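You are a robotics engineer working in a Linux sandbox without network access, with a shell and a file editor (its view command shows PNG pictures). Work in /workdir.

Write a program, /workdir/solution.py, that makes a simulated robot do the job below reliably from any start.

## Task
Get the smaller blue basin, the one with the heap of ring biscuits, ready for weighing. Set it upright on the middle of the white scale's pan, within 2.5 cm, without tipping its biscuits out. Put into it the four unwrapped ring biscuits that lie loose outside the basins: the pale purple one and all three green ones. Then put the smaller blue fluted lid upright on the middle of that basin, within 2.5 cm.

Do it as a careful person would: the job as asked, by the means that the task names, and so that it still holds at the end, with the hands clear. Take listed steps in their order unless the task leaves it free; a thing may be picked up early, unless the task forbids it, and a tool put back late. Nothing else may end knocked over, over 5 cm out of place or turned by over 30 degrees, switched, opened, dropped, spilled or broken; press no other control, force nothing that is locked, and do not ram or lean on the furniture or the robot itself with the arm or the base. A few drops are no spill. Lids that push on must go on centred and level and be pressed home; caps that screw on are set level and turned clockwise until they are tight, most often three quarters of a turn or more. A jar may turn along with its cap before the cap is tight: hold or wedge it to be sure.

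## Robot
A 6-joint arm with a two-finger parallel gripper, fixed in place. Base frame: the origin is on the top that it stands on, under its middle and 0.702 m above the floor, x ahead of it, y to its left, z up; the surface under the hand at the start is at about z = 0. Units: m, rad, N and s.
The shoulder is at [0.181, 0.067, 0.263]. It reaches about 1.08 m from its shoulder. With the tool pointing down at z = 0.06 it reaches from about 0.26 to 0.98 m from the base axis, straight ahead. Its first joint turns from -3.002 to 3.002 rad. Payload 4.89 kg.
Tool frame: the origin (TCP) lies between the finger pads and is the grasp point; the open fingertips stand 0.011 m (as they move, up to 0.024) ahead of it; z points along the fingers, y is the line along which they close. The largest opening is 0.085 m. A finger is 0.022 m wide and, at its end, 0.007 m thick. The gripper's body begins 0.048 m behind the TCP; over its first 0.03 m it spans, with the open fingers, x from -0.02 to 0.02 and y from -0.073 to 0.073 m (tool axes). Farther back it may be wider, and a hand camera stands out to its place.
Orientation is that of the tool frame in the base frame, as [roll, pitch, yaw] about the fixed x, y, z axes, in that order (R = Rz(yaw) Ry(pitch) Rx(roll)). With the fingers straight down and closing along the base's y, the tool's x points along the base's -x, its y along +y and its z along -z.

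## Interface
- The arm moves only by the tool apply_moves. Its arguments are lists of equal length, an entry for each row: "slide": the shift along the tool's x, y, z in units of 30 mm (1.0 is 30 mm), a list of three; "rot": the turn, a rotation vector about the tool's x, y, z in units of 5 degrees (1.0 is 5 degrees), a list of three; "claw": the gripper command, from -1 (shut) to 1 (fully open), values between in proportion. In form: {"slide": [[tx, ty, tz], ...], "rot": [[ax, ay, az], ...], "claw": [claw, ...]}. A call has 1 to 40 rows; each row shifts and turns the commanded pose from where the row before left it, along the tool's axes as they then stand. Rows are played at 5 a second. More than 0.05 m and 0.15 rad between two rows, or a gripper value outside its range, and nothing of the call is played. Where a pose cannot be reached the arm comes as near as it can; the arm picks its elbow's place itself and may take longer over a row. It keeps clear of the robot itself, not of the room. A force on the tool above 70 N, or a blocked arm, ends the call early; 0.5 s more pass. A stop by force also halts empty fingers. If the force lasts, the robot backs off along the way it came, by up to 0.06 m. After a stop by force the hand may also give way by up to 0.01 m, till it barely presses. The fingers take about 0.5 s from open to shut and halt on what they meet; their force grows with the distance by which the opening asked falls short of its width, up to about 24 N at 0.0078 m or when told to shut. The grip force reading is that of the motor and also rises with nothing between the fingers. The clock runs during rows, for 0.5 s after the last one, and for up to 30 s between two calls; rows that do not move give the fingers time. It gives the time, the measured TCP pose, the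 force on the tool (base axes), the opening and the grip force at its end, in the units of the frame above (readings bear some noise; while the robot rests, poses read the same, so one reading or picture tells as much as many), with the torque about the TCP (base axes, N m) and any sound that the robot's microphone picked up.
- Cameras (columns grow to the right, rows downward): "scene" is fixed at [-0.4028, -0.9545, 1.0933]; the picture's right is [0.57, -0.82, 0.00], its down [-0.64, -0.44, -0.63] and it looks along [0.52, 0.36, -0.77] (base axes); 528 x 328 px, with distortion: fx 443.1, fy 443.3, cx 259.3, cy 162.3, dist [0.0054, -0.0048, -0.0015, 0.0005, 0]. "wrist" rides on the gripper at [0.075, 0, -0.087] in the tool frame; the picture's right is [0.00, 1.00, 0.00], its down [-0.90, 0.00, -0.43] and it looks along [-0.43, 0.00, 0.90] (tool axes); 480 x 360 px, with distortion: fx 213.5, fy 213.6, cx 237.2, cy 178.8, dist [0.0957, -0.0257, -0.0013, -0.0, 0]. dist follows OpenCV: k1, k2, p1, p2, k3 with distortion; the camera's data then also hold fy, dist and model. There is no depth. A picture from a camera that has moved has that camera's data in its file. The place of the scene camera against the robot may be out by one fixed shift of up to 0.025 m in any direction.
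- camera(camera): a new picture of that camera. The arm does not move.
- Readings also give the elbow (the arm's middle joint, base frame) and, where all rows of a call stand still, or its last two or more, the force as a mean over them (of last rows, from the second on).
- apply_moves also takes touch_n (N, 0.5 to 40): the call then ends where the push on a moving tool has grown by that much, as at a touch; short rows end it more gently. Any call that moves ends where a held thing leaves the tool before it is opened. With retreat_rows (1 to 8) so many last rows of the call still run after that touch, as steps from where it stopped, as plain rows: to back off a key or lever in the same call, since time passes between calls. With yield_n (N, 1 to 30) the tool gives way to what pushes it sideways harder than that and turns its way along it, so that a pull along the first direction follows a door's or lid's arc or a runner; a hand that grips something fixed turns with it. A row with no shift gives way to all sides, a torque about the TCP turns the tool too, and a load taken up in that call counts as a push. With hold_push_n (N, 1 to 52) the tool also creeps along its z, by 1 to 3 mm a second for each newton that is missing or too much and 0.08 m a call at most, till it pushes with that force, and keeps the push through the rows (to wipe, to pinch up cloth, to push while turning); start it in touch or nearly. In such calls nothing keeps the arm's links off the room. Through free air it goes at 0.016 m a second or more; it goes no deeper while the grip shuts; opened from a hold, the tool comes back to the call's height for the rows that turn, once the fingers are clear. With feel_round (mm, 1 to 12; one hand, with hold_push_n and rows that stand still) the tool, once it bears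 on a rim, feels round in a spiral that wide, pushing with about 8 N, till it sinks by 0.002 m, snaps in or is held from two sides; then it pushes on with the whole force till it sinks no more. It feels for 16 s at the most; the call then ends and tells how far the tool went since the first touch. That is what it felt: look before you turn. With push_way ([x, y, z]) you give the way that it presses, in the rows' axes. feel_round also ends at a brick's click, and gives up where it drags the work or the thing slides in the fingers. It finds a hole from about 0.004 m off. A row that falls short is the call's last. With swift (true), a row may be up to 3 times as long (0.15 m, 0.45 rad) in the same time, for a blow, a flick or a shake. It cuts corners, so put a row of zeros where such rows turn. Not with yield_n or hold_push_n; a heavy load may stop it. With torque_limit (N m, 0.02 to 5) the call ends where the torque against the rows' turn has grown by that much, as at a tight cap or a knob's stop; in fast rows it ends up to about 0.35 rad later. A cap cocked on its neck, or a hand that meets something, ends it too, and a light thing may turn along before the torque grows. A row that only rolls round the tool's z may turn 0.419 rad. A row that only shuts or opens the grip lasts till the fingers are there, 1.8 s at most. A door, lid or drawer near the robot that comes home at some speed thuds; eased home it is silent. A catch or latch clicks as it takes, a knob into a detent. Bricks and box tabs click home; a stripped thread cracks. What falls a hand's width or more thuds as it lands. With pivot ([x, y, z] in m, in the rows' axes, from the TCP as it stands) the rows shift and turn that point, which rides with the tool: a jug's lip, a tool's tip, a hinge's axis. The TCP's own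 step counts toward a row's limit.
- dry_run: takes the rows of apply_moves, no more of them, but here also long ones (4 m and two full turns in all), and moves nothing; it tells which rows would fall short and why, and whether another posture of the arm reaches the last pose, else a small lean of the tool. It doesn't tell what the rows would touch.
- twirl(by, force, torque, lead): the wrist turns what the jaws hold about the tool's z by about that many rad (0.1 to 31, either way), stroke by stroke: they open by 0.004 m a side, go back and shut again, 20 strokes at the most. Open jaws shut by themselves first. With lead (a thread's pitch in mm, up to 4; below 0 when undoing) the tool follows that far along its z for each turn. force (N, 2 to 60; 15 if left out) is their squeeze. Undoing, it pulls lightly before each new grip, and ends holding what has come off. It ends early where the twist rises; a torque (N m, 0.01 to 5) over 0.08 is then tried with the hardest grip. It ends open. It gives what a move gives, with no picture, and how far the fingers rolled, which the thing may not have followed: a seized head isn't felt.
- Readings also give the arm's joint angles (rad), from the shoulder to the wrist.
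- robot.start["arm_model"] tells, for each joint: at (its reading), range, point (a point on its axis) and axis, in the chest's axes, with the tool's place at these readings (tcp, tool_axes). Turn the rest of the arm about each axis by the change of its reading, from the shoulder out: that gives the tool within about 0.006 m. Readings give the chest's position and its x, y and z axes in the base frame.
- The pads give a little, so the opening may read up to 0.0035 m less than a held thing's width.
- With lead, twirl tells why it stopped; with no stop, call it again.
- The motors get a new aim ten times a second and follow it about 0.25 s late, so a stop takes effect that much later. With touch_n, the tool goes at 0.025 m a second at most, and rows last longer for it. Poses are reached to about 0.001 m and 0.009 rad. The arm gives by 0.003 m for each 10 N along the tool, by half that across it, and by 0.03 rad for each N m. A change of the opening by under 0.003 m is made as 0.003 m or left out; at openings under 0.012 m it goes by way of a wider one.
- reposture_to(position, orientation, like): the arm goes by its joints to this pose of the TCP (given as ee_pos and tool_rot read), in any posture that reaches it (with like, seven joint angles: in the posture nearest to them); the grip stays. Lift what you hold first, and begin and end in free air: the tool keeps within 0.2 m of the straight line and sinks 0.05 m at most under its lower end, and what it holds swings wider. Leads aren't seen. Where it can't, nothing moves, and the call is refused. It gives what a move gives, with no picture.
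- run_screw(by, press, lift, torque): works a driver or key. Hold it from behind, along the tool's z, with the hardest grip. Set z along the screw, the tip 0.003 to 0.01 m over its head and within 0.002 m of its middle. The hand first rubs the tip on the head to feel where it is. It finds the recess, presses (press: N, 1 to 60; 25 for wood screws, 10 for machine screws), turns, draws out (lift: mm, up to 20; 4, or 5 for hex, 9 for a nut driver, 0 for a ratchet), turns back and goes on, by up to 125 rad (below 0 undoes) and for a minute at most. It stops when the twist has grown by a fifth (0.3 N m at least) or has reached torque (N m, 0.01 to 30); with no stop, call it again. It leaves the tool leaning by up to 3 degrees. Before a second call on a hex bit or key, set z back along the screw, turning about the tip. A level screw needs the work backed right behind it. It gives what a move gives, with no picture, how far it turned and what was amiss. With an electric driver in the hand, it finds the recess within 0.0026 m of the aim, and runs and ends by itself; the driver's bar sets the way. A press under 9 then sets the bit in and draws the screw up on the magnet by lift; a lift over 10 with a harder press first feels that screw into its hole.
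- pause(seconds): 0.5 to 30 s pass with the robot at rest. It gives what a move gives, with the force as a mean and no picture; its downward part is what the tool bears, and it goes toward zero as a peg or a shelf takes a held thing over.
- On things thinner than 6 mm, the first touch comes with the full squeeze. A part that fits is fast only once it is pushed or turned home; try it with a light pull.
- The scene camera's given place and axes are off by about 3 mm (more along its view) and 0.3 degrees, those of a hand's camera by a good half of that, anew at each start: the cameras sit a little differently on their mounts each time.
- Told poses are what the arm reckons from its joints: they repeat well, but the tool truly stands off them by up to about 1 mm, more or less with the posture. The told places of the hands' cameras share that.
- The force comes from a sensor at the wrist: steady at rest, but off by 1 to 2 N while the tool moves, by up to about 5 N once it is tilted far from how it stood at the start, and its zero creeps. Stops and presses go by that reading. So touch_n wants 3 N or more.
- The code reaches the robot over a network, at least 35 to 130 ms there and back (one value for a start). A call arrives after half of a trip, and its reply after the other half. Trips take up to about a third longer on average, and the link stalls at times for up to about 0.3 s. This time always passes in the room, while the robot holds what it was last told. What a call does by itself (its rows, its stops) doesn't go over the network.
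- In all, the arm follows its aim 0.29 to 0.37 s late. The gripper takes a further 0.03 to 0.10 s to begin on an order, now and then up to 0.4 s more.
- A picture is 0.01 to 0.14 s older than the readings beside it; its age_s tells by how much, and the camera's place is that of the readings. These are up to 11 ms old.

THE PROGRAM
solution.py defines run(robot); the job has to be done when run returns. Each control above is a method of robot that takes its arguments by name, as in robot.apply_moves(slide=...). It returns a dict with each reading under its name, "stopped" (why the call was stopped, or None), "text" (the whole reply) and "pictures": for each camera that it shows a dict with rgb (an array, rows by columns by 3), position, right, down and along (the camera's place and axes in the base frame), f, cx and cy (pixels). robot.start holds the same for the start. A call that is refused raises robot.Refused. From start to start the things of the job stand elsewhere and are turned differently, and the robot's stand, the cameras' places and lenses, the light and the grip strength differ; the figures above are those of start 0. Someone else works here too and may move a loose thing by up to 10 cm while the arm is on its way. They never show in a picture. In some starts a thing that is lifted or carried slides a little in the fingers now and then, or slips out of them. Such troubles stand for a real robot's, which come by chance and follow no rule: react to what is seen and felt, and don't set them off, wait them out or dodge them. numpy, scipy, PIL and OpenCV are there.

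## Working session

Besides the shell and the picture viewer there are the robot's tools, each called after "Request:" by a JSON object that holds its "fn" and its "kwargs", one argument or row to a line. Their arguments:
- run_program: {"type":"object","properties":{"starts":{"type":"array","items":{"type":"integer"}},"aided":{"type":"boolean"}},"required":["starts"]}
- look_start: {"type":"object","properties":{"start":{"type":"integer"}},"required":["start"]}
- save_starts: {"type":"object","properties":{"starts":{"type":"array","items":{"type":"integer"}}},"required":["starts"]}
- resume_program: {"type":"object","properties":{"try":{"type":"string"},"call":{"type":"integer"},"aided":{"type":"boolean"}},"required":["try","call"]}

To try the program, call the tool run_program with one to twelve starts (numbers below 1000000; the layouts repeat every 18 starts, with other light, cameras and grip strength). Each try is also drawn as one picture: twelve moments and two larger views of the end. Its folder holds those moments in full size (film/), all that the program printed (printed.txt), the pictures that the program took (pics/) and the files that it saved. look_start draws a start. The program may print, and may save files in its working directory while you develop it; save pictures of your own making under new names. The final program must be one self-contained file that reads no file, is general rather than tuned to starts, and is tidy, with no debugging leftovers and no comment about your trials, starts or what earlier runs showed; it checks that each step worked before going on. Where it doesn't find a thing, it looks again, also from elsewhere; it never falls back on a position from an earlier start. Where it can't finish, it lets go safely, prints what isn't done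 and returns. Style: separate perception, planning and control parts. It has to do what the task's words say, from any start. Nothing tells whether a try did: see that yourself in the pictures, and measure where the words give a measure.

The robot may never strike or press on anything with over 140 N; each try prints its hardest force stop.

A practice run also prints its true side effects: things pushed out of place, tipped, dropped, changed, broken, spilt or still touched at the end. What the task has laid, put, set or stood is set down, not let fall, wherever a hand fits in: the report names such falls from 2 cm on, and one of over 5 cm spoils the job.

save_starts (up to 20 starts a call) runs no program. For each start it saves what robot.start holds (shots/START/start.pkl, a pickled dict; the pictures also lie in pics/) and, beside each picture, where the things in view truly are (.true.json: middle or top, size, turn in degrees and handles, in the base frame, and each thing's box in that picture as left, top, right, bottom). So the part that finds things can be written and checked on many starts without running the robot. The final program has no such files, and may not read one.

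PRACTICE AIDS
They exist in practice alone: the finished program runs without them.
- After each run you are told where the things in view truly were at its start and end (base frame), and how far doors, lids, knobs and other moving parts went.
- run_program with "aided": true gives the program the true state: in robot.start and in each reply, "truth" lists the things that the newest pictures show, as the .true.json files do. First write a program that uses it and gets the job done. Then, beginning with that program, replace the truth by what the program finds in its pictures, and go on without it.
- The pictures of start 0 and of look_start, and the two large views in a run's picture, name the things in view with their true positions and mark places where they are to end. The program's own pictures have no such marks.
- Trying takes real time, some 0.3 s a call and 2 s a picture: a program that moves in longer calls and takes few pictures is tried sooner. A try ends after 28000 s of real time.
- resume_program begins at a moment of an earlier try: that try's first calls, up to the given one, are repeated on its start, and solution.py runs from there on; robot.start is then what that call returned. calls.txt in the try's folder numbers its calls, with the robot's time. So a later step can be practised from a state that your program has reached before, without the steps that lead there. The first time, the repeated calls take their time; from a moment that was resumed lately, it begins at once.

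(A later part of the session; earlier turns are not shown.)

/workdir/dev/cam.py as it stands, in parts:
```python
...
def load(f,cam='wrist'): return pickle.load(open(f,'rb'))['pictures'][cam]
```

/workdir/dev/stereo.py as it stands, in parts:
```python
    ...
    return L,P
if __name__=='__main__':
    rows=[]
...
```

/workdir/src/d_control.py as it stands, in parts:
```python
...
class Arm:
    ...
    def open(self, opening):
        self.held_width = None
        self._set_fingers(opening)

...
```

```bash
cd /workdir && ls runs runs/008_start0 runs/008_start17 | head -150; cat runs/008_start0/log.txt | cut -c1-220 | head -120
```

```text
runs:
002_start0
003_start0
004_start0
005_start12
005_start15
005_start17
005_start7
006_start0
007_start0
008_start0
008_start12
008_start17
009_start0
009_start17
010_start0
010_start12
010_start17
010_start3
011_start12
011_start17
011_start3

runs/008_start0:
calls.txt
film
film.png
log.txt
p001.pkl
p006.pkl
p008.pkl
p011.pkl
p013.pkl
p016.pkl
p018.pkl
p021.pkl
p023.pkl
p026.pkl
p028.pkl
p031.pkl
p033.pkl
p036.pkl
p038.pkl
p042.pkl
p055.pkl
p057.pkl
p060.pkl
p062.pkl
p066.pkl
p075.pkl
p082.pkl
p084.pkl
p087.pkl
p089.pkl
p093.pkl
p101.pkl
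p108.pkl
p110.pkl
p113.pkl
p115.pkl
p119.pkl
p127.pkl
p134.pkl
p136.pkl
p139.pkl
p141.pkl
p145.pkl
p153.pkl
p160.pkl
p162.pkl
p165.pkl
p167.pkl
p171.pkl
p184.pkl
p186.pkl
pics
printed.txt
solution.py

runs/008_start17:
calls.txt
film
film.png
log.txt
p001.pkl
p006.pkl
p008.pkl
p011.pkl
p013.pkl
p016.pkl
p018.pkl
p021.pkl
p023.pkl
p026.pkl
p028.pkl
p031.pkl
p033.pkl
p036.pkl
p038.pkl
p042.pkl
p053.pkl
p055.pkl
p059.pkl
p072.pkl
p074.pkl
p078.pkl
p091.pkl
p093.pkl
p096.pkl
p098.pkl
p102.pkl
p111.pkl
p118.pkl
p120.pkl
p123.pkl
p125.pkl
p129.pkl
p137.pkl
p144.pkl
p146.pkl
p149.pkl
p151.pkl
p155.pkl
p163.pkl
p170.pkl
p172.pkl
p175.pkl
p177.pkl
p181.pkl
p189.pkl
p196.pkl
p198.pkl
p201.pkl
p203.pkl
p207.pkl
p217.pkl
p219.pkl
p223.pkl
p230.pkl
p232.pkl
p236.pkl
p243.pkl
p245.pkl
p249.pkl
p256.pkl
p258.pkl
p262.pkl
p269.pkl
p271.pkl
p275.pkl
1 picture scene ['survey', '_look_at_scene', 'picture']
   locate scale pan (0.0s): [ 0.16  -0.8    0.043] yaw 16.0 tilt 0.0 err [0. 0. 0.] dyaw 0.0
   locate basin (0.0s): [ 0.379 -0.406  0.   ] yaw 135.0 tilt 0.0 err [0. 0. 0.] dyaw 0.0
   locate lid (0.0s): [ 0.335 -0.73   0.006] yaw 132.0 tilt 0.0 err [0. 0. 0.] dyaw 0.0
   rings (0.0s): p [ 0.578 -0.38   0.   ] 0.00, g [ 0.674 -0.535  0.   ] 0.00, g [ 0.187 -0.581  0.006] 0.00, g [ 0.478 -0.485  0.   ] 0.00, g [ 0.42  -0.403  0.017] 0.00, g [ 0.376 -0.429  0.005] 0.00, g [ 0.394 -0.415 
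3 t=1.6 _survey>survey>follow rows=4 p=[0.4387, -0.4054, 0.4004] rpy=[-180.0, 0.0, 180.0] F=[-0.7, 0.2, -0.3] T=[-0.03, -0.11, -0.01] gap=0.0853 sq=0.0  
5 t=4.8 _scan>reach>follow rows=12 p=[0.1854, -0.7439, 0.4419] rpy=[180.0, -12.0, -143.0] F=[-0.7, 0.0, -0.3] T=[0.02, -0.1, 0.01] gap=0.0853 sq=0.0  
6 picture wrist ['find', '_scan', 'picture']
7 t=6.5 _scan>go>follow rows=5 p=[0.222, -0.7898, 0.4415] rpy=[-180.0, -12.0, -142.0] F=[-1.0, 0.1, -0.4] T=[-0.02, -0.14, 0.03] gap=0.0853 sq=0.1  
8 picture wrist ['find', '_scan', 'picture']
   rings (0.0s): p [ 0.578 -0.38   0.   ] 0.00, g [ 0.674 -0.535  0.   ] 0.00, g [ 0.187 -0.581  0.006] 0.00, g [ 0.478 -0.485  0.   ] 0.00
   locate scale pan (0.0s): [ 0.16  -0.8    0.043] yaw 16.0 tilt 0.0 err [0. 0. 0.] dyaw 0.0
10 t=9.1 _scan>reach>follow rows=7 p=[0.3965, -0.74, 0.3985] rpy=[-180.0, -13.0, -160.0] F=[-1.1, -0.3, -0.2] T=[0.04, -0.15, 0.02] gap=0.0853 sq=0.1  
11 picture wrist ['_map_around', '_scan', 'picture']
12 t=10.8 _scan>go>follow rows=5 p=[0.3756, -0.683, 0.3995] rpy=[180.0, -12.0, -160.0] F=[-0.9, -0.2, -1.0] T=[0.01, -0.1, 0.01] gap=0.0853 sq=0.1  
13 picture wrist ['_map_around', '_scan', 'picture']
   rings (0.0s): p [ 0.578 -0.38   0.   ] 0.00, g [ 0.674 -0.535  0.   ] 0.00, g [ 0.187 -0.581  0.006] 0.00, g [ 0.478 -0.485  0.   ] 0.00, g [ 0.376 -0.429  0.005] 0.00
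15 t=13.1 _scan>reach>follow rows=6 p=[0.2464, -0.5989, 0.3996] rpy=[180.0, -13.0, -167.0] F=[-1.0, -0.4, -0.5] T=[0.07, -0.13, -0.01] gap=0.0853 sq=0.0  
16 picture wrist ['_map_around', '_scan', 'picture']
17 t=14.8 _scan>go>follow rows=5 p=[0.2339, -0.54, 0.3984] rpy=[-180.0, -12.0, -168.0] F=[-0.7, -0.8, -0.7] T=[0.11, -0.08, -0.01] gap=0.0853 sq=0.2  
18 picture wrist ['_map_around', '_scan', 'picture']
   rings (0.0s): p [ 0.578 -0.38   0.   ] 0.00, g [ 0.674 -0.535  0.   ] 0.00, g [ 0.187 -0.581  0.006] 0.00, g [ 0.478 -0.485  0.   ] 0.00, g [ 0.317 -0.427 -0.003] 0.00, g [ 0.376 -0.429  0.005] 0.00, g [ 0.349 -0.404 
20 t=17.4 _scan>reach>follow rows=8 p=[0.4368, -0.4277, 0.3983] rpy=[-180.0, -13.0, -171.0] F=[-0.7, -0.8, -0.4] T=[0.09, -0.09, -0.02] gap=0.0853 sq=0.1  
21 picture wrist ['_map_around', '_scan', 'picture']
22 t=19.1 _scan>go>follow rows=5 p=[0.4288, -0.3686, 0.3988] rpy=[180.0, -12.0, -172.0] F=[-0.9, -0.4, -1.1] T=[0.06, -0.12, 0.0] gap=0.0853 sq=0.1  
23 picture wrist ['_map_around', '_scan', 'picture']
   rings (0.0s): p [ 0.578 -0.38   0.   ] 0.00, g [ 0.674 -0.535  0.   ] 0.00, g [ 0.187 -0.581  0.006] 0.00, g [ 0.478 -0.485  0.   ] 0.00, g [ 0.42  -0.403  0.017] 0.00, g [ 0.376 -0.429  0.005] 0.00, g [ 0.349 -0.404 
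25 t=21.6 _scan>reach>follow rows=7 p=[0.629, -0.4151, 0.3994] rpy=[-180.0, -12.0, 174.0] F=[-0.8, -0.3, -0.6] T=[0.03, -0.09, 0.0] gap=0.0853 sq=0.1  
26 picture wrist ['_map_around', '_scan', 'picture']
27 t=23.3 _scan>go>follow rows=5 p=[0.6351, -0.3562, 0.3993] rpy=[180.0, -12.0, 174.0] F=[-1.0, 0.0, -0.8] T=[0.02, -0.12, -0.01] gap=0.0853 sq=0.1  
28 picture wrist ['_map_around', '_scan', 'picture']
   rings (0.0s): p [ 0.578 -0.38   0.   ] 0.00, g [ 0.674 -0.535  0.   ] 0.00, g [ 0.187 -0.581  0.006] 0.00, g [ 0.478 -0.485  0.   ] 0.00, g [ 0.42  -0.403  0.017] 0.00, g [ 0.428 -0.388  0.003] 0.00
30 t=26.1 _scan>reach>follow rows=9 p=[0.6798, -0.5019, 0.4098] rpy=[180.0, -3.0, 139.0] F=[-0.7, 0.4, -0.1] T=[-0.07, -0.11, 0.0] gap=0.0853 sq=0.1  
31 picture wrist ['_map_around', '_scan', 'picture']
32 t=27.8 _scan>go>follow rows=5 p=[0.6424, -0.5466, 0.4098] rpy=[-180.0, -3.0, 139.0] F=[0.1, -0.1, -0.9] T=[0.03, 0.03, -0.01] gap=0.0853 sq=0.1  
33 picture wrist ['_map_around', '_scan', 'picture']
   rings (0.0s): p [ 0.578 -0.38   0.   ] 0.00, g [ 0.674 -0.535  0.   ] 0.00, g [ 0.187 -0.581  0.006] 0.00, g [ 0.478 -0.485  0.   ] 0.00
35 t=30.8 _scan>reach>follow rows=10 p=[0.4294, -0.4349, 0.1687] rpy=[180.0, -13.0, 128.0] F=[-0.3, -0.4, -0.7] T=[0.08, -0.04, 0.0] gap=0.0853 sq=0.1  
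36 picture wrist ['find', '_scan', 'picture']
37 t=32.4 _scan>go>follow rows=4 p=[0.3967, -0.4611, 0.1687] rpy=[180.0, -13.0, 128.0] F=[-0.1, 0.0, -0.7] T=[0.02, 0.01, 0.01] gap=0.0853 sq=0.1  
38 picture wrist ['find', '_scan', 'picture']
   locate basin (0.0s): [ 0.379 -0.406  0.   ] yaw 135.0 tilt 0.0 err [0. 0. 0.] dyaw 0.0
39 t=34.1 _run_code>_set_basin_on_scale>open rows=2 p=[0.3963, -0.4616, 0.1689] rpy=[180.0, -13.0, 128.0] F=[0.2, -0.2, -0.8] T=[0.06, 0.04, 0.01] gap=0.0425 sq=0.1  
41 t=37.6 _set_basin_on_scale>reach>follow rows=14 p=[0.4341, -0.4602, 0.1196] rpy=[-172.0, 0.0, 45.0] F=[-0.6, -0.2, -0.1] T=[0.04, -0.06, 0.01] gap=0.0425 sq=0.1  
42 picture wrist ['_take', 'glance', 'picture']
   locate basin (0.0s): [ 0.379 -0.406  0.   ] yaw 135.0 tilt 0.0 err [0. 0. 0.] dyaw 0.0
43 t=39.2 _take>go>follow rows=4 p=[0.4304, -0.4583, 0.0897] rpy=[-171.0, -0.0, 45.0] F=[-0.2, 0.0, -0.1] T=[0.01, -0.01, 0.02] gap=0.0425 sq=0.0  
44 t=41.4 _set_basin_on_scale>_take>feel_toward rows=8 p=[0.4272, -0.4542, 0.0606] rpy=[-172.0, 0.0, 45.0] F=[-0.7, -0.2, -0.8] T=[0.06, -0.09, 0.0] gap=0.0425 sq=0.0  
45 t=42.7 _set_basin_on_scale>_take>grip_firmly rows=2 p=[0.4272, -0.4543, 0.0607] rpy=[-172.0, 0.0, 45.0] F=[-0.4, -0.7, -0.7] T=[0.18, 0.02, 0.0] gap=0.0211 sq=24.4  
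46 t=44.4 _set_basin_on_scale>go>follow rows=5 p=[0.4275, -0.454, 0.089] rpy=[-172.0, 0.0, 45.0] F=[-0.3, -0.4, -2.1] T=[0.01, -0.09, -0.01] gap=0.0211 sq=24.1  
48 t=50.6 _set_basin_on_scale>reach>follow rows=23 p=[0.2268, -0.7815, 0.1319] rpy=[-171.0, -0.0, 106.0] F=[-0.4, -0.4, -1.8] T=[0.08, -0.13, 0.01] gap=0.0211 sq=24.2  
49 t=52.0 _set_down>go>follow rows=4 p=[0.2257, -0.7818, 0.1174] rpy=[-171.0, 0.0, 106.0] F=[-0.8, -0.3, -1.7] T=[0.07, -0.18, 0.02] gap=0.0211 sq=23.8  
50 t=54.2 _set_basin_on_scale>_set_down>feel_toward rows=11 p=[0.2258, -0.7809, 0.1045] rpy=[-171.0, 0.0, 106.0] F=[-0.4, 0.3, -1.3] T=[0.01, -0.07, 0.0] gap=0.0211 sq=23.3 stopped in row 8: the force on the tool changed
51 t=55.5 _set_basin_on_scale>_set_down>open rows=2 p=[0.2258, -0.7809, 0.1045] rpy=[-171.0, 0.0, 106.0] F=[-0.3, 0.2, -0.4] T=[-0.02, -0.04, 0.02] gap=0.0418 sq=0.0  
52 t=57.1 _set_down>go>follow rows=5 p=[0.2348, -0.7779, 0.1637] rpy=[-171.0, 0.0, 106.0] F=[-1.0, -0.7, -1.0] T=[0.1, -0.11, -0.02] gap=0.0418 sq=0.1  
54 t=58.9 _scan>reach>follow rows=5 p=[0.1832, -0.8207, 0.2242] rpy=[-180.0, -2.0, 97.0] F=[0.1, 0.6, -0.5] T=[-0.08, 0.02, -0.01] gap=0.0418 sq=0.0  
55 picture wrist ['find', '_scan', 'picture']
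56 t=60.4 _scan>go>follow rows=4 p=[0.1419, -0.8265, 0.2235] rpy=[180.0, -3.0, 97.0] F=[0.1, 0.4, -0.4] T=[-0.05, 0.01, -0.01] gap=0.0418 sq=0.0  
57 picture wrist ['find', '_scan', 'picture']
   locate basin (0.0s): [ 0.16  -0.801  0.043] yaw -164.0 tilt 0.0 err [0. 0. 0.] dyaw 0.0
59 t=64.4 _scan>reach>follow rows=15 p=[0.5494, -0.4298, 0.1679] rpy=[180.0, -12.0, 84.0] F=[0.5, -0.1, 0.1] T=[0.02, 0.07, 0.02] gap=0.0418 sq=0.0  
60 picture wrist ['_check_ring', '_scan', 'picture']
61 t=65.9 _scan>go>follow rows=4 p=[0.5927, -0.4359, 0.1684] rpy=[-180.0, -12.0, 84.0] F=[-0.5, 0.1, -0.5] T=[0.0, -0.08, -0.01] gap=0.0418 sq=0.0  
62 picture wrist ['_check_ring', '_scan', 'picture']
   rings (0.0s): p [ 0.578 -0.38   0.   ] 0.00, g [ 0.674 -0.535  0.   ] 0.00, g [ 0.187 -0.581  0.006] 0.00, g [ 0.478 -0.485  0.   ] 0.00
63 t=67.4 _add_ring>_take_ring>open rows=2 p=[0.5926, -0.4359, 0.1684] rpy=[180.0, -12.0, 84.0] F=[-0.4, 0.2, -0.5] T=[-0.02, -0.07, 0.0] gap=0.0561 sq=0.0  
65 t=69.5 _take_ring>reach>follow rows=6 p=[0.5781, -0.3803, 0.076] rpy=[180.0, 0.0, 90.0] F=[0.2, 0.1, 0.0] T=[-0.02, 0.02, 0.01] gap=0.0561 sq=0.1  
66 picture wrist ['_take_ring', 'glance_at_ring', 'picture']
   rings (0.0s): p [ 0.578 -0.38   0.   ] 0.00, g [ 0.674 -0.535  0.   ] 0.00, g [ 0.187 -0.581  0.006] 0.00, g [ 0.478 -0.485  0.   ] 0.00
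67 t=71.0 _take_ring>go>follow rows=4 p=[0.578, -0.3798, 0.0437] rpy=[180.0, -0.0, 90.0] F=[0.4, 0.1, 0.0] T=[-0.01, 0.04, 0.01] gap=0.0561 sq=0.1  
68 t=74.1 _add_ring>_take_ring>feel_toward rows=13 p=[0.5781, -0.3797, 0.0194] rpy=[180.0, -0.0, 90.0] F=[-0.6, 0.3, 0.6] T=[-0.08, -0.04, 0.01] gap=0.0564 sq=0.3 stopped in row 13: the force on the tool changed by as mu
69 t=75.6 _take_ring>go>follow rows=4 p=[0.5782, -0.3797, 0.0256] rpy=[-180.0, 0.0, 90.0] F=[-0.2, 0.0, -0.3] T=[0.0, -0.04, -0.01] gap=0.0561 sq=0.1  
70 t=76.8 _add_ring>_take_ring>grip_gently rows=2 p=[0.5782, -0.3797, 0.0256] rpy=[-180.0, 0.0, 90.0] F=[-0.3, 0.2, 0.0] T=[-0.01, -0.05, -0.01] gap=0.0341 sq=0.8  
71 t=77.9 _add_ring>_take_ring>grip_gently rows=2 p=[0.5782, -0.3797, 0.0256] rpy=[-180.0, 0.0, 90.0] F=[-0.3, 0.0, -0.2] T=[0.0, -0.04, -0.01] gap=0.0341 sq=8.0  
72 t=79.5 _take_ring>go>follow rows=5 p=[0.5781, -0.3793, 0.0532] rpy=[-180.0, 0.0, 90.0] F=[0.1, 0.0, -0.8] T=[0.0, 0.01, 0.0] gap=0.0341 sq=7.9  
74 t=85.5 _lay_ring_in_basin>reach>follow rows=25 p=[0.1335, -0.7776, 0.1556] rpy=[-177.0, -0.0, 16.0] F=[-0.1, 0.5, -0.6] T=[-0.07, -0.02, 0.0] gap=0.0341 sq=7.9  
75 picture wrist ['_lay_ring_in_basin', 'glance', 'picture']
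   locate basin (0.0s): [ 0.16  -0.801  0.043] yaw -164.0 tilt 0.0 err [0. 0. 0.] dyaw 0.0
76 t=87.2 _lay_ring_in_basin>go>follow rows=5 p=[0.1347, -0.7785, 0.1064] rpy=[-177.0, 0.0, 16.0] F=[0.0, 0.2, -0.1] T=[-0.03, 0.01, 0.0] gap=0.0341 sq=8.2  
77 t=90.6 _add_ring>_lay_ring_in_basin>feel_toward rows=16 p=[0.1342, -0.7787, 0.0843] rpy=[-176.0, -0.0, 16.0] F=[0.1, -0.1, 0.7] T=[0.03, 0.03, 0.01] gap=0.0341 sq=8.5 stopped in row 14: the force on the tool changed b
78 t=91.8 _add_ring>_lay_ring_in_basin>open rows=2 p=[0.1342, -0.7787, 0.0842] rpy=[-176.0, -0.0, 16.0] F=[0.1, -0.1, 0.0] T=[0.02, 0.0, 0.01] gap=0.0418 sq=0.2  
79 t=93.7 _lay_ring_in_basin>go>follow rows=5 p=[0.1352, -0.7779, 0.1578] rpy=[-176.0, -0.0, 16.0] F=[-0.3, 0.1, -0.8] T=[-0.01, -0.04, -0.01] gap=0.0425 sq=0.0  
81 t=95.9 _scan>reach>follow rows=7 p=[0.1042, -0.8167, 0.2117] rpy=[-180.0, -12.0, 37.0] F=[0.9, 0.1, -0.2] T=[-0.01, 0.12, 0.0] gap=0.0418 sq=0.1  
82 picture wrist ['find', '_scan', 'picture']
83 t=97.4 _scan>go>follow rows=4 p=[0.1293, -0.8503, 0.2114] rpy=[180.0, -13.0, 37.0] F=[0.9, 0.5, 0.0] T=[-0.06, 0.13, -0.02] gap=0.0418 sq=0.0  
84 picture wrist ['find', '_scan', 'picture']
   locate basin (0.0s): [ 0.16  -0.801  0.043] yaw -164.0 tilt 0.0 err [0. 0. 0.] dyaw 0.0
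86 t=101.4 _scan>reach>follow rows=15 p=[0.6223, -0.5626, 0.1688] rpy=[-180.0, -12.0, 49.0] F=[0.0, 0.2, -0.4] T=[-0.03, 0.0, -0.03] gap=0.0418 sq=0.1  
87 picture wrist ['_check_ring', '_scan', 'picture']
88 t=102.9 _scan>go>follow rows=4 p=[0.6539, -0.5898, 0.1683] rpy=[180.0, -12.0, 49.0] F=[0.2, 0.5, -0.5] T=[-0.06, 0.02, -0.01] gap=0.0418 sq=0.0  
89 picture wrist ['_check_ring', '_scan', 'picture']
   rings (0.0s): p [ 0.132 -0.775  0.046] 0.00, g [ 0.674 -0.535  0.   ] 0.00, g [ 0.187 -0.581  0.006] 0.00, g [ 0.478 -0.485  0.   ] 0.00
90 t=104.4 _add_ring>_take_ring>open rows=2 p=[0.6539, -0.5897, 0.1681] rpy=[180.0, -12.0, 49.0] F=[0.2, 0.7, -0.4] T=[-0.1, 0.03, -0.01] gap=0.0564 sq=0.1  
92 t=106.5 _take_ring>reach>follow rows=6 p=[0.6738, -0.5351, 0.0761] rpy=[-180.0, -0.0, 60.0] F=[0.3, 0.1, 0.0] T=[-0.02, 0.02, 0.0] gap=0.0561 sq=0.2  
93 picture wrist ['_take_ring', 'glance_at_ring', 'picture']
   rings (0.0s): p [ 0.132 -0.775  0.046] 0.00, g [ 0.674 -0.535  0.   ] 0.00, g [ 0.187 -0.581  0.006] 0.00, g [ 0.478 -0.485  0.   ] 0.00
94 t=108.0 _take_ring>go>follow rows=4 p=[0.6741, -0.5355, 0.0437] rpy=[180.0, 0.0, 60.0] F=[-0.2, 0.4, 0.0] T=[-0.05, -0.05, 0.0] gap=0.0561 sq=0.1  
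95 t=111.0 _add_ring>_take_ring>feel_toward rows=13 p=[0.6741, -0.5356, 0.0195] rpy=[180.0, 0.0, 60.0] F=[-0.7, 0.2, 0.6] T=[0.01, -0.1, -0.01] gap=0.0564 sq=0.0 stopped in row 13: the force on the tool changed by as muc
96 t=112.5 _take_ring>go>follow rows=4 p=[0.674, -0.5355, 0.0255] rpy=[180.0, 0.0, 60.0] F=[-0.2, 0.0, -0.4] T=[-0.01, -0.02, -0.01] gap=0.0564 sq=0.1  
97 t=113.8 _add_ring>_take_ring>grip_gently rows=2 p=[0.674, -0.5355, 0.0255] rpy=[180.0, 0.0, 60.0] F=[-0.3, 0.1, -0.4] T=[-0.03, -0.05, -0.01] gap=0.036 sq=5.3  
98 t=115.4 _take_ring>go>follow rows=5 p=[0.6743, -0.5355, 0.0532] rpy=[180.0, 0.0, 60.0] F=[-0.1, 0.3, -0.2] T=[-0.03, -0.01, -0.01] gap=0.036 sq=5.4  
100 t=121.4 _lay_ring_in_basin>reach>follow rows=25 p=[0.1413, -0.7673, 0.1597] rpy=[-173.0, 0.0, 16.0] F=[-0.1, -0.4, 0.0] T=[0.06, -0.02, 0.0] gap=0.036 sq=4.9  
101 picture wrist ['_lay_ring_in_basin', 'glance', 'picture']
   locate basin (0.0s): [ 0.16  -0.801  0.043] yaw -164.0 tilt 0.0 err [0. 0. 0.] dyaw 0.0
102 t=123.2 _lay_ring_in_basin>go>follow rows=5 p=[0.1406, -0.7667, 0.1069] rpy=[-173.0, -0.0, 16.0] F=[-0.4, -0.1, -0.3] T=[0.02, -0.06, 0.01] gap=0.036 sq=4.7  
103 t=126.5 _add_ring>_lay_ring_in_basin>feel_toward rows=16 p=[0.1414, -0.768, 0.0848] rpy=[-173.0, -0.0, 16.0] F=[-0.4, 0.0, 0.1] T=[0.0, -0.06, -0.01] gap=0.036 sq=6.4 stopped in row 14: the force on the tool changed 
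104 t=127.8 _add_ring>_lay_ring_in_basin>open rows=2 p=[0.1415, -0.768, 0.0848] rpy=[-173.0, -0.0, 16.0] F=[-0.1, 0.0, 0.3] T=[0.0, -0.03, 0.01] gap=0.0443 sq=0.1  
105 t=129.4 _lay_ring_in_basin>go>follow rows=5 p=[0.1411, -0.7669, 0.158] rpy=[-173.0, 0.0, 16.0] F=[-0.2, -0.1, -0.3] T=[0.01, -0.03, -0.01] gap=0.0443 sq=0.2  
107 t=131.6 _scan>reach>follow rows=7 p=[0.1035, -0.8165, 0.212] rpy=[180.0, -12.0, 37.0] F=[0.3, 0.6, -0.5] T=[-0.06, 0.04, -0.02] gap=0.0443 sq=0.0  
108 picture wrist ['find', '_scan', 'picture']
109 t=133.2 _scan>go>follow rows=4 p=[0.1299, -0.8506, 0.212] rpy=[-180.0, -12.0, 37.0] F=[0.6, 0.5, -0.2] T=[-0.08, 0.07, 0.0] gap=0.0443 sq=0.0  
110 picture wrist ['find', '_scan', 'picture']
   locate basin (0.0s): [ 0.16  -0.801  0.043] yaw -164.0 tilt 0.0 err [0. 0. 0.] dyaw 0.0
112 t=135.8 _scan>reach>follow rows=8 p=[0.1609, -0.6337, 0.1747] rpy=[180.0, -13.0, 42.0] F=[0.3, -0.1, 0.0] T=[0.01, 0.03, 0.0] gap=0.0443 sq=0.1  
113 picture wrist ['_check_ring', '_scan', 'picture']
114 t=137.3 _scan>go>follow rows=4 p=[0.1332, -0.6021, 0.1751] rpy=[-180.0, -12.0, 42.0] F=[0.9, -0.1, -0.5] T=[0.03, 0.1, 0.01] gap=0.0443 sq=0.0  
115 picture wrist ['_check_ring', '_scan', 'picture']
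   rings (0.0s): p [ 0.132 -0.775  0.046] 0.00, g [ 0.142 -0.764  0.053] 0.00, g [ 0.187 -0.581  0.006] 0.00, g [ 0.478 -0.485  0.   ] 0.00, g [ 0.169 -0.749  0.046] 0.00, g [ 0.179 -0.763  0.057] 0.00, g [ 0.177 -0.792 
116 t=138.8 _add_ring>_take_ring>open rows=2 p=[0.1332, -0.6021, 0.1751] rpy=[-180.0, -12.0, 42.0] F=[0.6, 0.3, -0.5] T=[-0.03, 0.07, 0.0] gap=0.0564 sq=0.1  
118 t=141.8 _take_ring>reach>follow rows=10 p=[0.1909, -0.5733, 0.0825] rpy=[180.0, 8.0, 60.0] F=[-0.6, -0.3, 0.2] T=[0.06, -0.09, 0.01] gap=0.0564 sq=0.0  
```

View /workdir/start0/pics/000_scene.png

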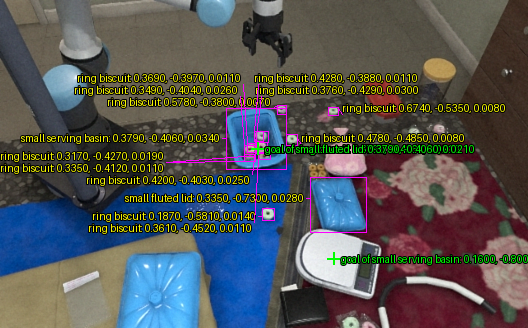

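```bash
cd /workdir && cat > dev/montage.py <<'EOF'
import sys, pickle, numpy as np, cv2
def montage(ims, cols):
    h=max(i.shape[0] for i in ims); w=max(i.shape[1] for i in ims)
    rows=(len(ims)+cols-1)//cols
    M=np.zeros((rows*h,cols*w,3),np.uint8)
    for k,i in enumerate(ims): M[k//cols*h:k//cols*h+i.shape[0],k%cols*w:k%cols*w+i.shape[1]]=i
    return M
if __name__=='__main__':
    d=sys.argv[1]; ims=[]
    for n in sys.argv[2:]:
        p=pickle.load(open(f'{d}/p{int(n):03d}.pkl','rb'))
        im=p['picture']['rgb'][:,:,::-1].copy(); cv2.putText(im,n,(5,20),0,.6,(0,255,255),2); ims.append(im)
    cv2.imwrite('/tmp/m.png',montage(ims,3))
EOF
python3 dev/montage.py runs/008_start0 6 11 16 21 36 42 55 60 66 75 160 165 && cp /tmp/m.png /tmp/m0.png; python3 dev/montage.py runs/008_start0 171 184 186 113 119 139 && cp /tmp/m.png /tmp/m1.png
```

```text
(no output)
```

View /tmp/m0.png

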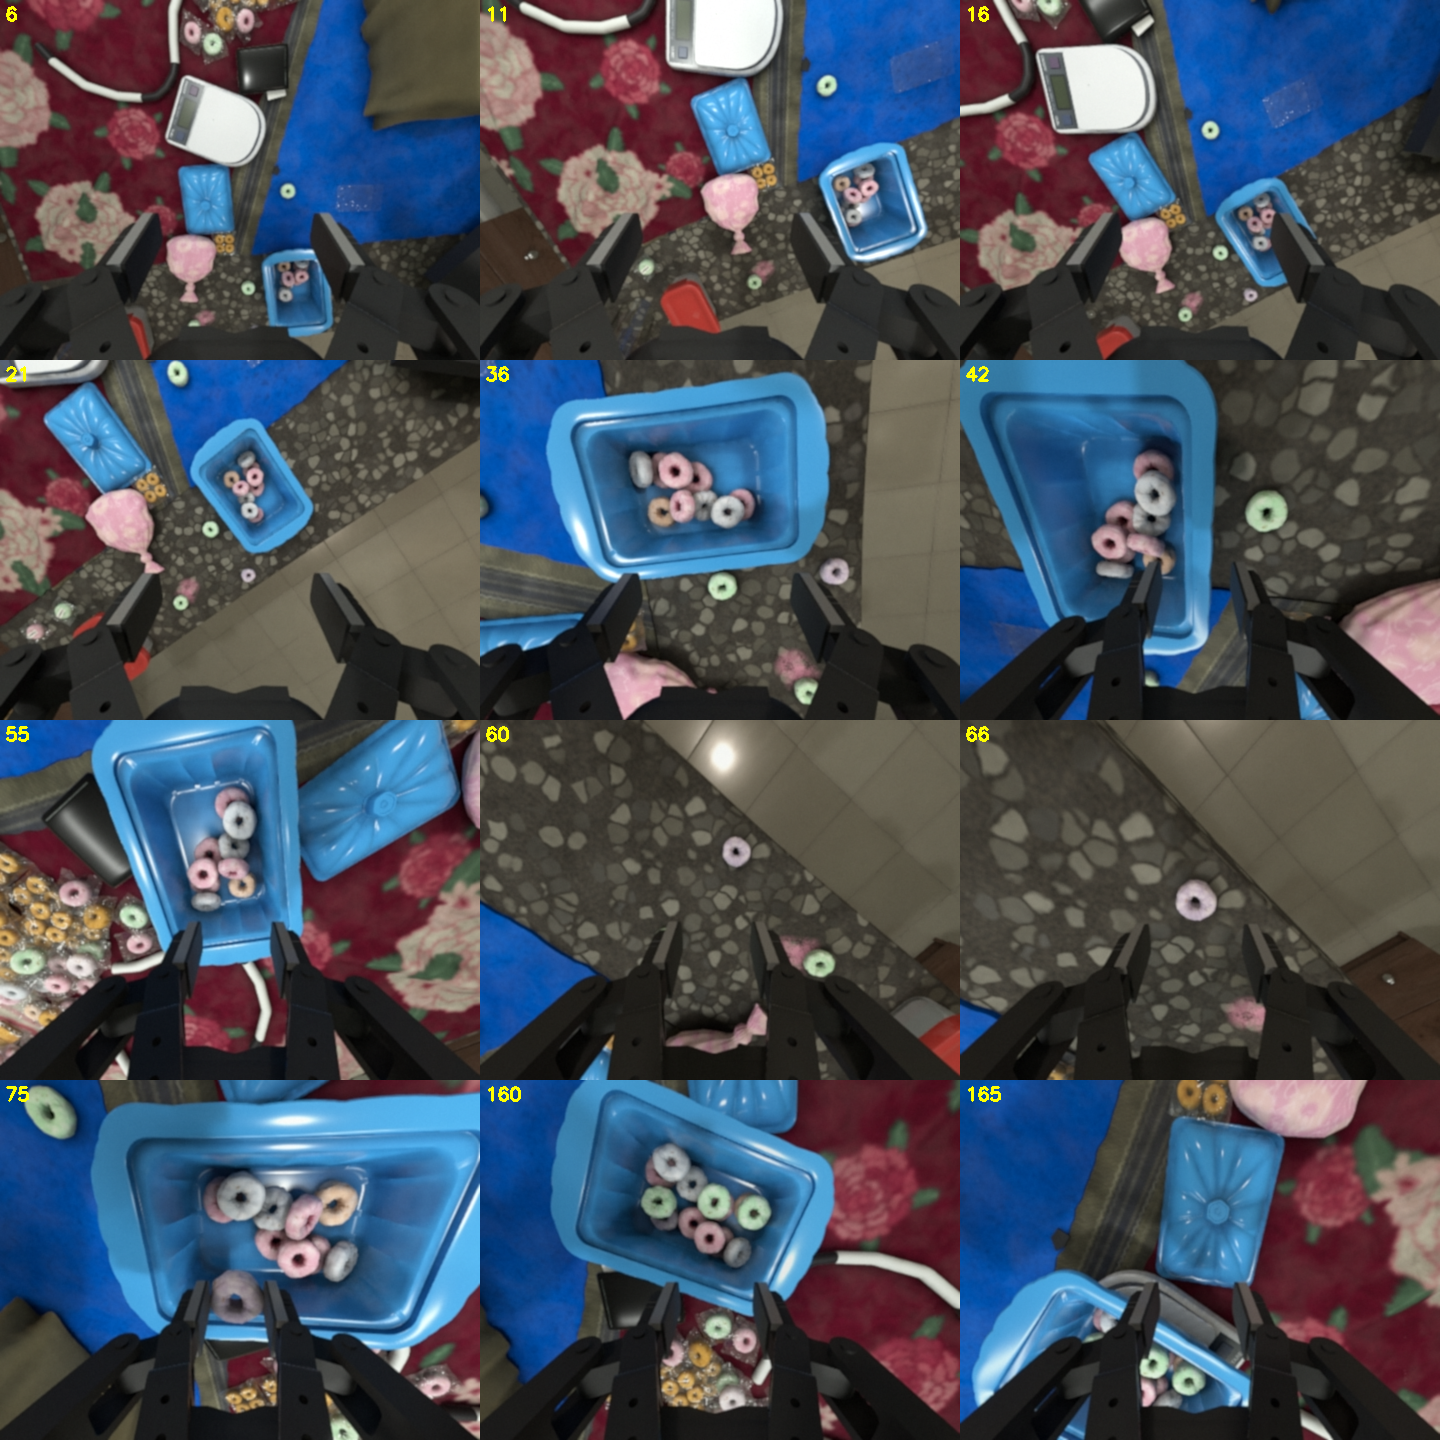

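View /tmp/m1.png

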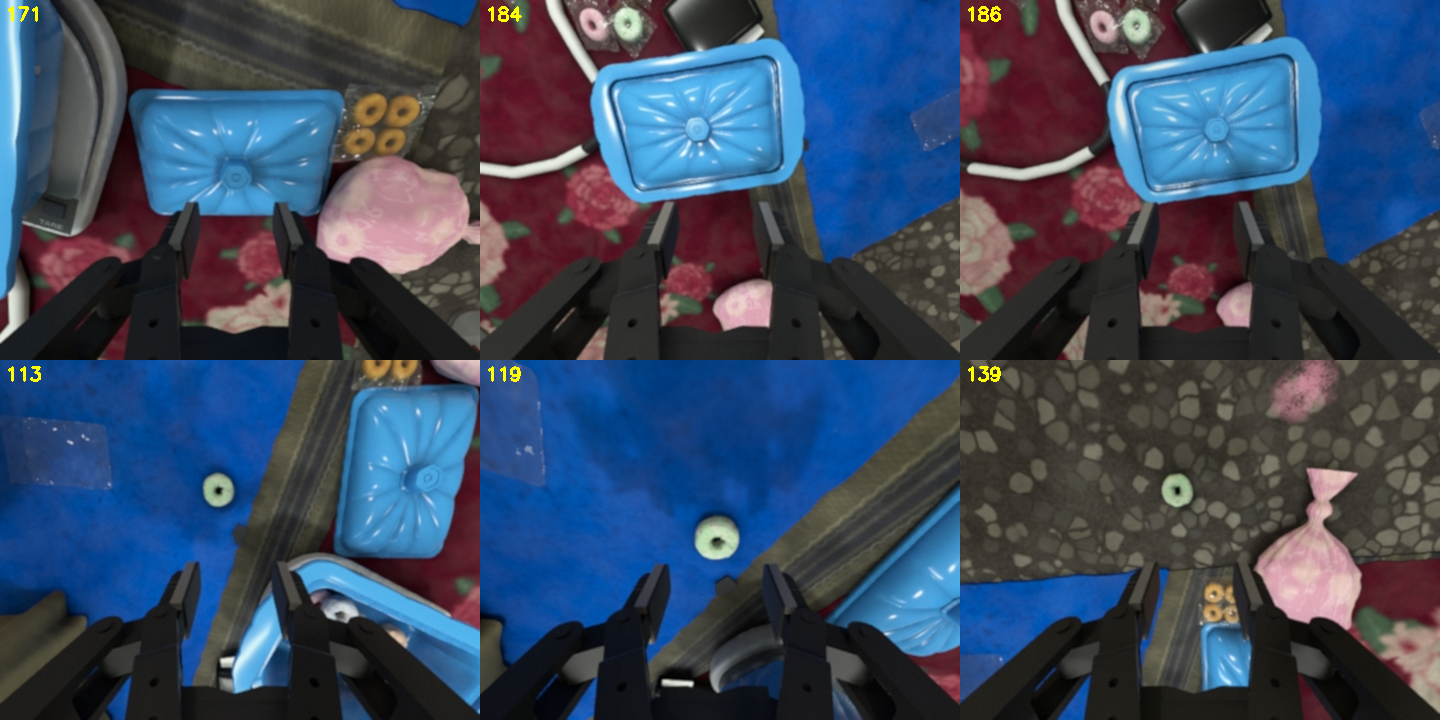

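```bash
cd /workdir && cat dev/exp_grip.py; echo; grep -n "" runs/008_start17/log.txt | cut -c1-230 | sed -n '/_put_lid_on/,$p' | grep -v "rings (" | head -60
```

```text
def run(robot):
    kin = Kinematics(robot.start); arm = Arm(robot, kin)
    def truth(camera='wrist'):
        c = robot.camera(camera=camera)
        return [t for t in c['truth'] if t['name'] == 'small serving basin'][0]
    def frame(t): return Frame.level([*t['centre'][:2], 0], np.radians(t['yaw']))
    t = [t for t in robot.start['truth'] if t['name'] == 'small serving basin'][0]
    home = frame(t)
    for roll, a in [(35, 0.027), (35, 0.031), (35, 0.023), (30, 0.034), (30, 0.038), (25, 0.038), (40, 0.0215), (44, 0.0145), (44, 0.0225), (50, 0.013)]:
        th = np.radians(roll); gap = 0.02275 * np.cos(th) - 0.0027 * np.sin(th)
        x, z = np.round(np.array([0.057, 0.061]) + gap / 2 * np.array([np.cos(th), -np.sin(th)]) + (0.0247 - a) * np.array([np.sin(th), np.cos(th)]), 4).tolist()
        basin = frame(t)
        grips = [basin @ wall @ hand_frame([x, 0, z], way * np.pi / 2, roll=way * np.radians(roll)) for way in (1, -1) for wall in (Frame.level(np.zeros(3), 0), HALF_TURN)]
        grips = [g for g in grips if norm(g.origin[:2] - kin.base[:2]) > norm(basin.origin[:2] - kin.base[:2])]
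        grip = min(grips, key=lambda g: abs(kin.solve(kin.encode(g)[None])[1][0]))
        path = arm.line(grip.backed_off(0.06).shifted(0.04 * UP), grip.backed_off(0.06), grip)
        if not arm.can_follow(path):
            print('out of reach', roll); continue
        arm.open(0.042); arm.follow(path[:-1])
        if arm.feel_toward(grip, 0.005) > 0.005:
            print('touch', roll); arm.go(grip.backed_off(0.06)); continue
        arm._set_fingers(0); gaps = [arm.gap]; force = arm.reading['force']
        grip = home @ basin.inverse() @ grip
        up = grip.shifted(0.05 * UP)
        swung = Frame.level(home.origin, 0) @ Frame.level(home.axes[:, 0] * 0.04, -0.3) @ Frame.level(-home.origin, 0) @ up.shifted(0.02 * UP)
        for k, goal in enumerate([up, swung, up, swung]):
            arm.go(goal, step=0.02); gaps.append(arm.gap)
            if abs(gaps[-1] - gaps[-2]) > 0.0005 or k == 3:
                t = truth(); print('    move', k, 'rel', np.round(1000 * (grip @ goal.inverse()).place(t['centre']) - 1000 * home.origin), 'tilt', t['tilt'], 'dyaw', round(t['yaw'] - np.degrees((goal @ grip.inverse() @ home).yaw)), arm.reading['stopped'] or '')
            if arm.gap < 0.005: break
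        print((roll, a, x, z), 'squeeze', arm.reading['finger_force'], 'gaps', gaps, force)
        if arm.gap > 0.005:
            arm.go(up); arm.feel_toward(grip.shifted(-0.005 * UP), 0.004)
        arm.open(0.042); arm.go(arm.frame.backed_off(0.06)); t = truth()

206:204 t=252.7 _run_code>_put_lid_on>open rows=2 p=[0.3121, -0.7672, 0.1753] rpy=[180.0, -13.0, 22.0] F=[0.0, -0.3, 0.8] T=[0.03, 0.0, 0.03] gap=0.0444 sq=0.0  
207:206 t=257.2 _put_lid_on>reach>follow rows=19 p=[0.3709, -0.7659, 0.1204] rpy=[-180.0, 0.0, 132.0] F=[-0.9, -0.2, 0.0] T=[0.02, -0.13, 0.0] gap=0.0444 sq=0.1  
208:207 picture wrist ['_take', 'glance', 'picture']
209:   locate lid (0.0s): [ 0.371 -0.766  0.006] yaw 132.0 tilt 0.0 err [0. 0. 0.] dyaw 0.0
210:208 t=258.8 _take>go>follow rows=4 p=[0.3713, -0.7658, 0.0901] rpy=[-180.0, 0.0, 132.0] F=[-0.3, 0.0, -0.2] T=[0.01, -0.06, 0.01] gap=0.0444 sq=0.1  
211:209 t=261.0 _put_lid_on>_take>feel_toward rows=8 p=[0.3714, -0.7659, 0.0606] rpy=[-180.0, -0.0, 132.0] F=[-0.1, 0.1, 0.0] T=[-0.01, -0.02, 0.01] gap=0.0444 sq=0.1  
212:210 t=262.3 _put_lid_on>_take>grip_firmly rows=2 p=[0.3714, -0.7659, 0.0607] rpy=[180.0, -0.0, 132.0] F=[0.1, -0.2, 0.2] T=[0.02, 0.03, 0.01] gap=0.0264 sq=41.5  
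213:211 t=265.1 _put_lid_on>go>follow rows=11 p=[0.3824, -0.7617, 0.1868] rpy=[-180.0, -0.0, 132.0] F=[-0.1, 0.1, -0.8] T=[-0.02, -0.02, 0.0] gap=0.0264 sq=41.5  
214:PRINT Looking again, as there is no clear way for the arm.
215:212 t=273.6 _run_code>_let_go>feel_toward rows=40 p=[0.3828, -0.7617, 0.0938] rpy=[-180.0, -0.0, 132.0] F=[-0.1, -0.6, -0.1] T=[0.07, -0.02, -0.02] gap=0.0264 sq=42.2 stopped in row 39: the force on the tool changed by as much
216:213 t=274.9 _run_code>_let_go>open rows=2 p=[0.3828, -0.7617, 0.0937] rpy=[-180.0, -0.0, 132.0] F=[-0.4, -0.3, 0.3] T=[0.03, -0.06, -0.01] gap=0.0387 sq=0.0  
217:214 t=276.3 _let_go>go>follow rows=4 p=[0.3828, -0.7616, 0.1435] rpy=[-180.0, -0.0, 132.0] F=[-0.2, 0.2, -0.4] T=[-0.03, -0.05, -0.02] gap=0.0387 sq=0.1  
218:216 t=278.2 _scan>reach>follow rows=5 p=[0.4139, -0.7589, 0.1797] rpy=[180.0, -2.0, 143.0] F=[-0.3, -0.4, -0.5] T=[0.04, -0.04, -0.01] gap=0.0387 sq=0.0  
219:217 picture wrist ['find', '_scan', 'picture']
220:218 t=279.7 _scan>go>follow rows=4 p=[0.3889, -0.7934, 0.18] rpy=[-180.0, -2.0, 143.0] F=[0.4, 0.1, -0.2] T=[-0.01, 0.06, 0.0] gap=0.0387 sq=0.0  
221:219 picture wrist ['find', '_scan', 'picture']
222:   locate lid (0.0s): [ 0.378 -0.765  0.006] yaw 132.0 tilt 0.0 err [0. 0. 0.] dyaw 0.0
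223:220 t=281.1 _run_code>_put_lid_on>open rows=2 p=[0.3891, -0.7933, 0.1801] rpy=[-180.0, -2.0, 143.0] F=[0.0, 0.3, -0.2] T=[-0.03, 0.0, -0.01] gap=0.0459 sq=0.0  
224:222 t=282.9 _put_lid_on>reach>follow rows=5 p=[0.3781, -0.7643, 0.1202] rpy=[-180.0, -0.0, 132.0] F=[-0.1, 0.0, 0.0] T=[0.0, -0.02, 0.01] gap=0.0459 sq=0.1  
225:223 picture wrist ['_take', 'glance', 'picture']
226:   locate lid (0.0s): [ 0.378 -0.765  0.006] yaw 132.0 tilt 0.0 err [0. 0. 0.] dyaw 0.0
227:224 t=284.4 _take>go>follow rows=4 p=[0.3779, -0.7652, 0.091] rpy=[180.0, 0.0, 132.0] F=[-0.3, -0.2, 0.1] T=[0.03, -0.05, 0.0] gap=0.0459 sq=0.0  
228:225 t=286.2 _put_lid_on>_take>feel_toward rows=8 p=[0.3778, -0.765, 0.0752] rpy=[180.0, 0.0, 132.0] F=[-0.5, 0.6, 0.8] T=[-0.07, -0.06, 0.01] gap=0.0459 sq=0.4 stopped in row 6: the force on the tool changed by as much as was 
229:PRINT Looking again, as the fingers met something on their way to the lid.
230:226 t=287.5 _run_code>_let_go>open rows=2 p=[0.3778, -0.765, 0.0751] rpy=[180.0, 0.0, 132.0] F=[-0.5, 0.3, 0.0] T=[-0.04, -0.07, 0.0] gap=0.0579 sq=0.0  
231:227 t=288.9 _let_go>go>follow rows=4 p=[0.3778, -0.7649, 0.1257] rpy=[180.0, 0.0, 132.0] F=[-0.4, -0.2, -0.1] T=[0.03, -0.06, -0.01] gap=0.0579 sq=0.1  
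232:229 t=290.8 _scan>reach>follow rows=5 p=[0.3846, -0.7956, 0.1853] rpy=[-180.0, -3.0, 143.0] F=[0.3, 0.4, -0.6] T=[-0.06, 0.04, -0.01] gap=0.0579 sq=0.0  
233:230 picture wrist ['find', '_scan', 'picture']
234:231 t=292.3 _scan>go>follow rows=4 p=[0.4093, -0.7644, 0.1861] rpy=[180.0, -2.0, 143.0] F=[-0.5, -0.4, -0.1] T=[0.05, -0.08, 0.0] gap=0.0579 sq=0.1  
235:232 picture wrist ['find', '_scan', 'picture']
236:   locate lid (0.0s): [ 0.377 -0.766  0.006] yaw 132.0 tilt 0.0 err [0. 0. 0.] dyaw 0.0
237:233 t=293.8 _run_code>_put_lid_on>open rows=2 p=[0.4099, -0.7636, 0.1862] rpy=[180.0, -2.0, 143.0] F=[-0.2, 0.0, 0.0] T=[-0.01, -0.04, 0.0] gap=0.0459 sq=0.1  
238:235 t=295.6 _put_lid_on>reach>follow rows=5 p=[0.3767, -0.766, 0.1207] rpy=[180.0, 0.0, 132.0] F=[-0.2, 0.0, 0.4] T=[0.0, -0.02, -0.01] gap=0.0459 sq=0.0  
239:236 picture wrist ['_take', 'glance', 'picture']
240:   locate lid (0.0s): [ 0.377 -0.766  0.006] yaw 132.0 tilt 0.0 err [0. 0. 0.] dyaw 0.0
241:237 t=297.1 _take>go>follow rows=4 p=[0.3767, -0.7662, 0.0904] rpy=[180.0, 0.0, 132.0] F=[-0.2, -0.4, -0.1] T=[0.05, -0.03, 0.01] gap=0.0459 sq=0.2  
242:238 t=299.0 _put_lid_on>_take>feel_toward rows=8 p=[0.3766, -0.7662, 0.075] rpy=[180.0, 0.0, 132.0] F=[-0.4, 0.0, 0.7] T=[0.02, -0.06, 0.0] gap=0.0459 sq=0.6 stopped in row 6: the force on the tool changed by as much as was as
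243:PRINT Looking again, as the fingers met something on their way to the lid.
244:239 t=300.2 _run_code>_let_go>open rows=2 p=[0.3766, -0.7662, 0.0749] rpy=[180.0, 0.0, 132.0] F=[-0.1, -0.2, 0.2] T=[0.03, -0.03, -0.01] gap=0.0579 sq=0.1  
245:240 t=301.7 _let_go>go>follow rows=4 p=[0.3768, -0.7668, 0.1249] rpy=[-180.0, -0.0, 132.0] F=[-0.2, 0.0, -0.7] T=[-0.01, -0.03, 0.0] gap=0.0579 sq=0.0  
246:242 t=303.6 _scan>reach>follow rows=5 p=[0.3825, -0.7965, 0.1865] rpy=[180.0, -2.0, 142.0] F=[-0.2, 0.0, -0.6] T=[-0.01, -0.02, -0.01] gap=0.0579 sq=0.1  
247:243 picture wrist ['find', '_scan', 'picture']
248:244 t=305.1 _scan>go>follow rows=4 p=[0.4087, -0.7632, 0.185] rpy=[-180.0, -3.0, 143.0] F=[-0.5, -0.2, -0.4] T=[0.03, -0.07, -0.02] gap=0.0579 sq=0.1  
249:245 picture wrist ['find', '_scan', 'picture']
250:   locate lid (0.0s): [ 0.377 -0.767  0.006] yaw 131.0 tilt 0.0 err [0. 0. 0.] dyaw 0.0
251:246 t=306.7 _run_code>_put_lid_on>open rows=2 p=[0.4085, -0.7633, 0.1849] rpy=[-180.0, -3.0, 143.0] F=[0.1, -0.4, -0.7] T=[0.05, 0.02, -0.01] gap=0.0459 sq=0.2  
252:248 t=308.4 _put_lid_on>reach>follow rows=5 p=[0.3776, -0.7675, 0.121] rpy=[-180.0, 0.0, 131.0] F=[-0.1, -0.4, 0.2] T=[0.06, -0.02, 0.0] gap=0.0459 sq=0.1  
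253:249 picture wrist ['_take', 'glance', 'picture']
254:   locate lid (0.0s): [ 0.377 -0.767  0.006] yaw 131.0 tilt 0.0 err [0. 0. 0.] dyaw 0.0
255:250 t=310.0 _take>go>follow rows=4 p=[0.3767, -0.7665, 0.09] rpy=[-180.0, 0.0, 131.0] F=[-0.1, -0.1, 0.4] T=[0.02, -0.01, 0.01] gap=0.0459 sq=0.0  
256:251 t=311.8 _put_lid_on>_take>feel_toward rows=8 p=[0.3766, -0.7663, 0.0747] rpy=[-180.0, 0.0, 131.0] F=[-0.8, -0.4, 0.4] T=[0.06, -0.1, 0.0] gap=0.0459 sq=0.1 stopped in row 6: the force on the tool changed by as much as was 
257:PRINT Looking again, as the fingers met something on their way to the lid.
258:252 t=313.0 _run_code>_let_go>open rows=2 p=[0.3766, -0.7663, 0.0747] rpy=[-180.0, 0.0, 131.0] F=[-0.6, -0.3, -0.3] T=[0.03, -0.1, -0.01] gap=0.0579 sq=0.0  
259:253 t=314.5 _let_go>go>follow rows=4 p=[0.3771, -0.7667, 0.1251] rpy=[-180.0, 0.0, 131.0] F=[-0.1, 0.0, 0.0] T=[0.0, -0.03, -0.01] gap=0.0579 sq=0.1  
260:255 t=316.3 _scan>reach>follow rows=5 p=[0.4083, -0.765, 0.1859] rpy=[180.0, -3.0, 142.0] F=[-0.2, 0.0, -0.7] T=[-0.01, -0.02, -0.01] gap=0.0579 sq=0.0  
261:256 picture wrist ['find', '_scan', 'picture']
262:257 t=317.8 _scan>go>follow rows=4 p=[0.3827, -0.7983, 0.1856] rpy=[180.0, -3.0, 143.0] F=[-0.1, 0.2, 0.3] T=[-0.05, -0.02, 0.0] gap=0.0579 sq=0.0  
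263:258 picture wrist ['find', '_scan', 'picture']
264:   locate lid (0.0s): [ 0.377 -0.766  0.005] yaw 131.0 tilt 0.0 err [0. 0. 0.] dyaw 0.0
265:259 t=319.3 _run_code>_put_lid_on>open rows=2 p=[0.3828, -0.7982, 0.1855] rpy=[180.0, -3.0, 143.0] F=[0.2, 0.5, -0.2] T=[-0.09, 0.04, 0.0] gap=0.0459 sq=0.0  
```

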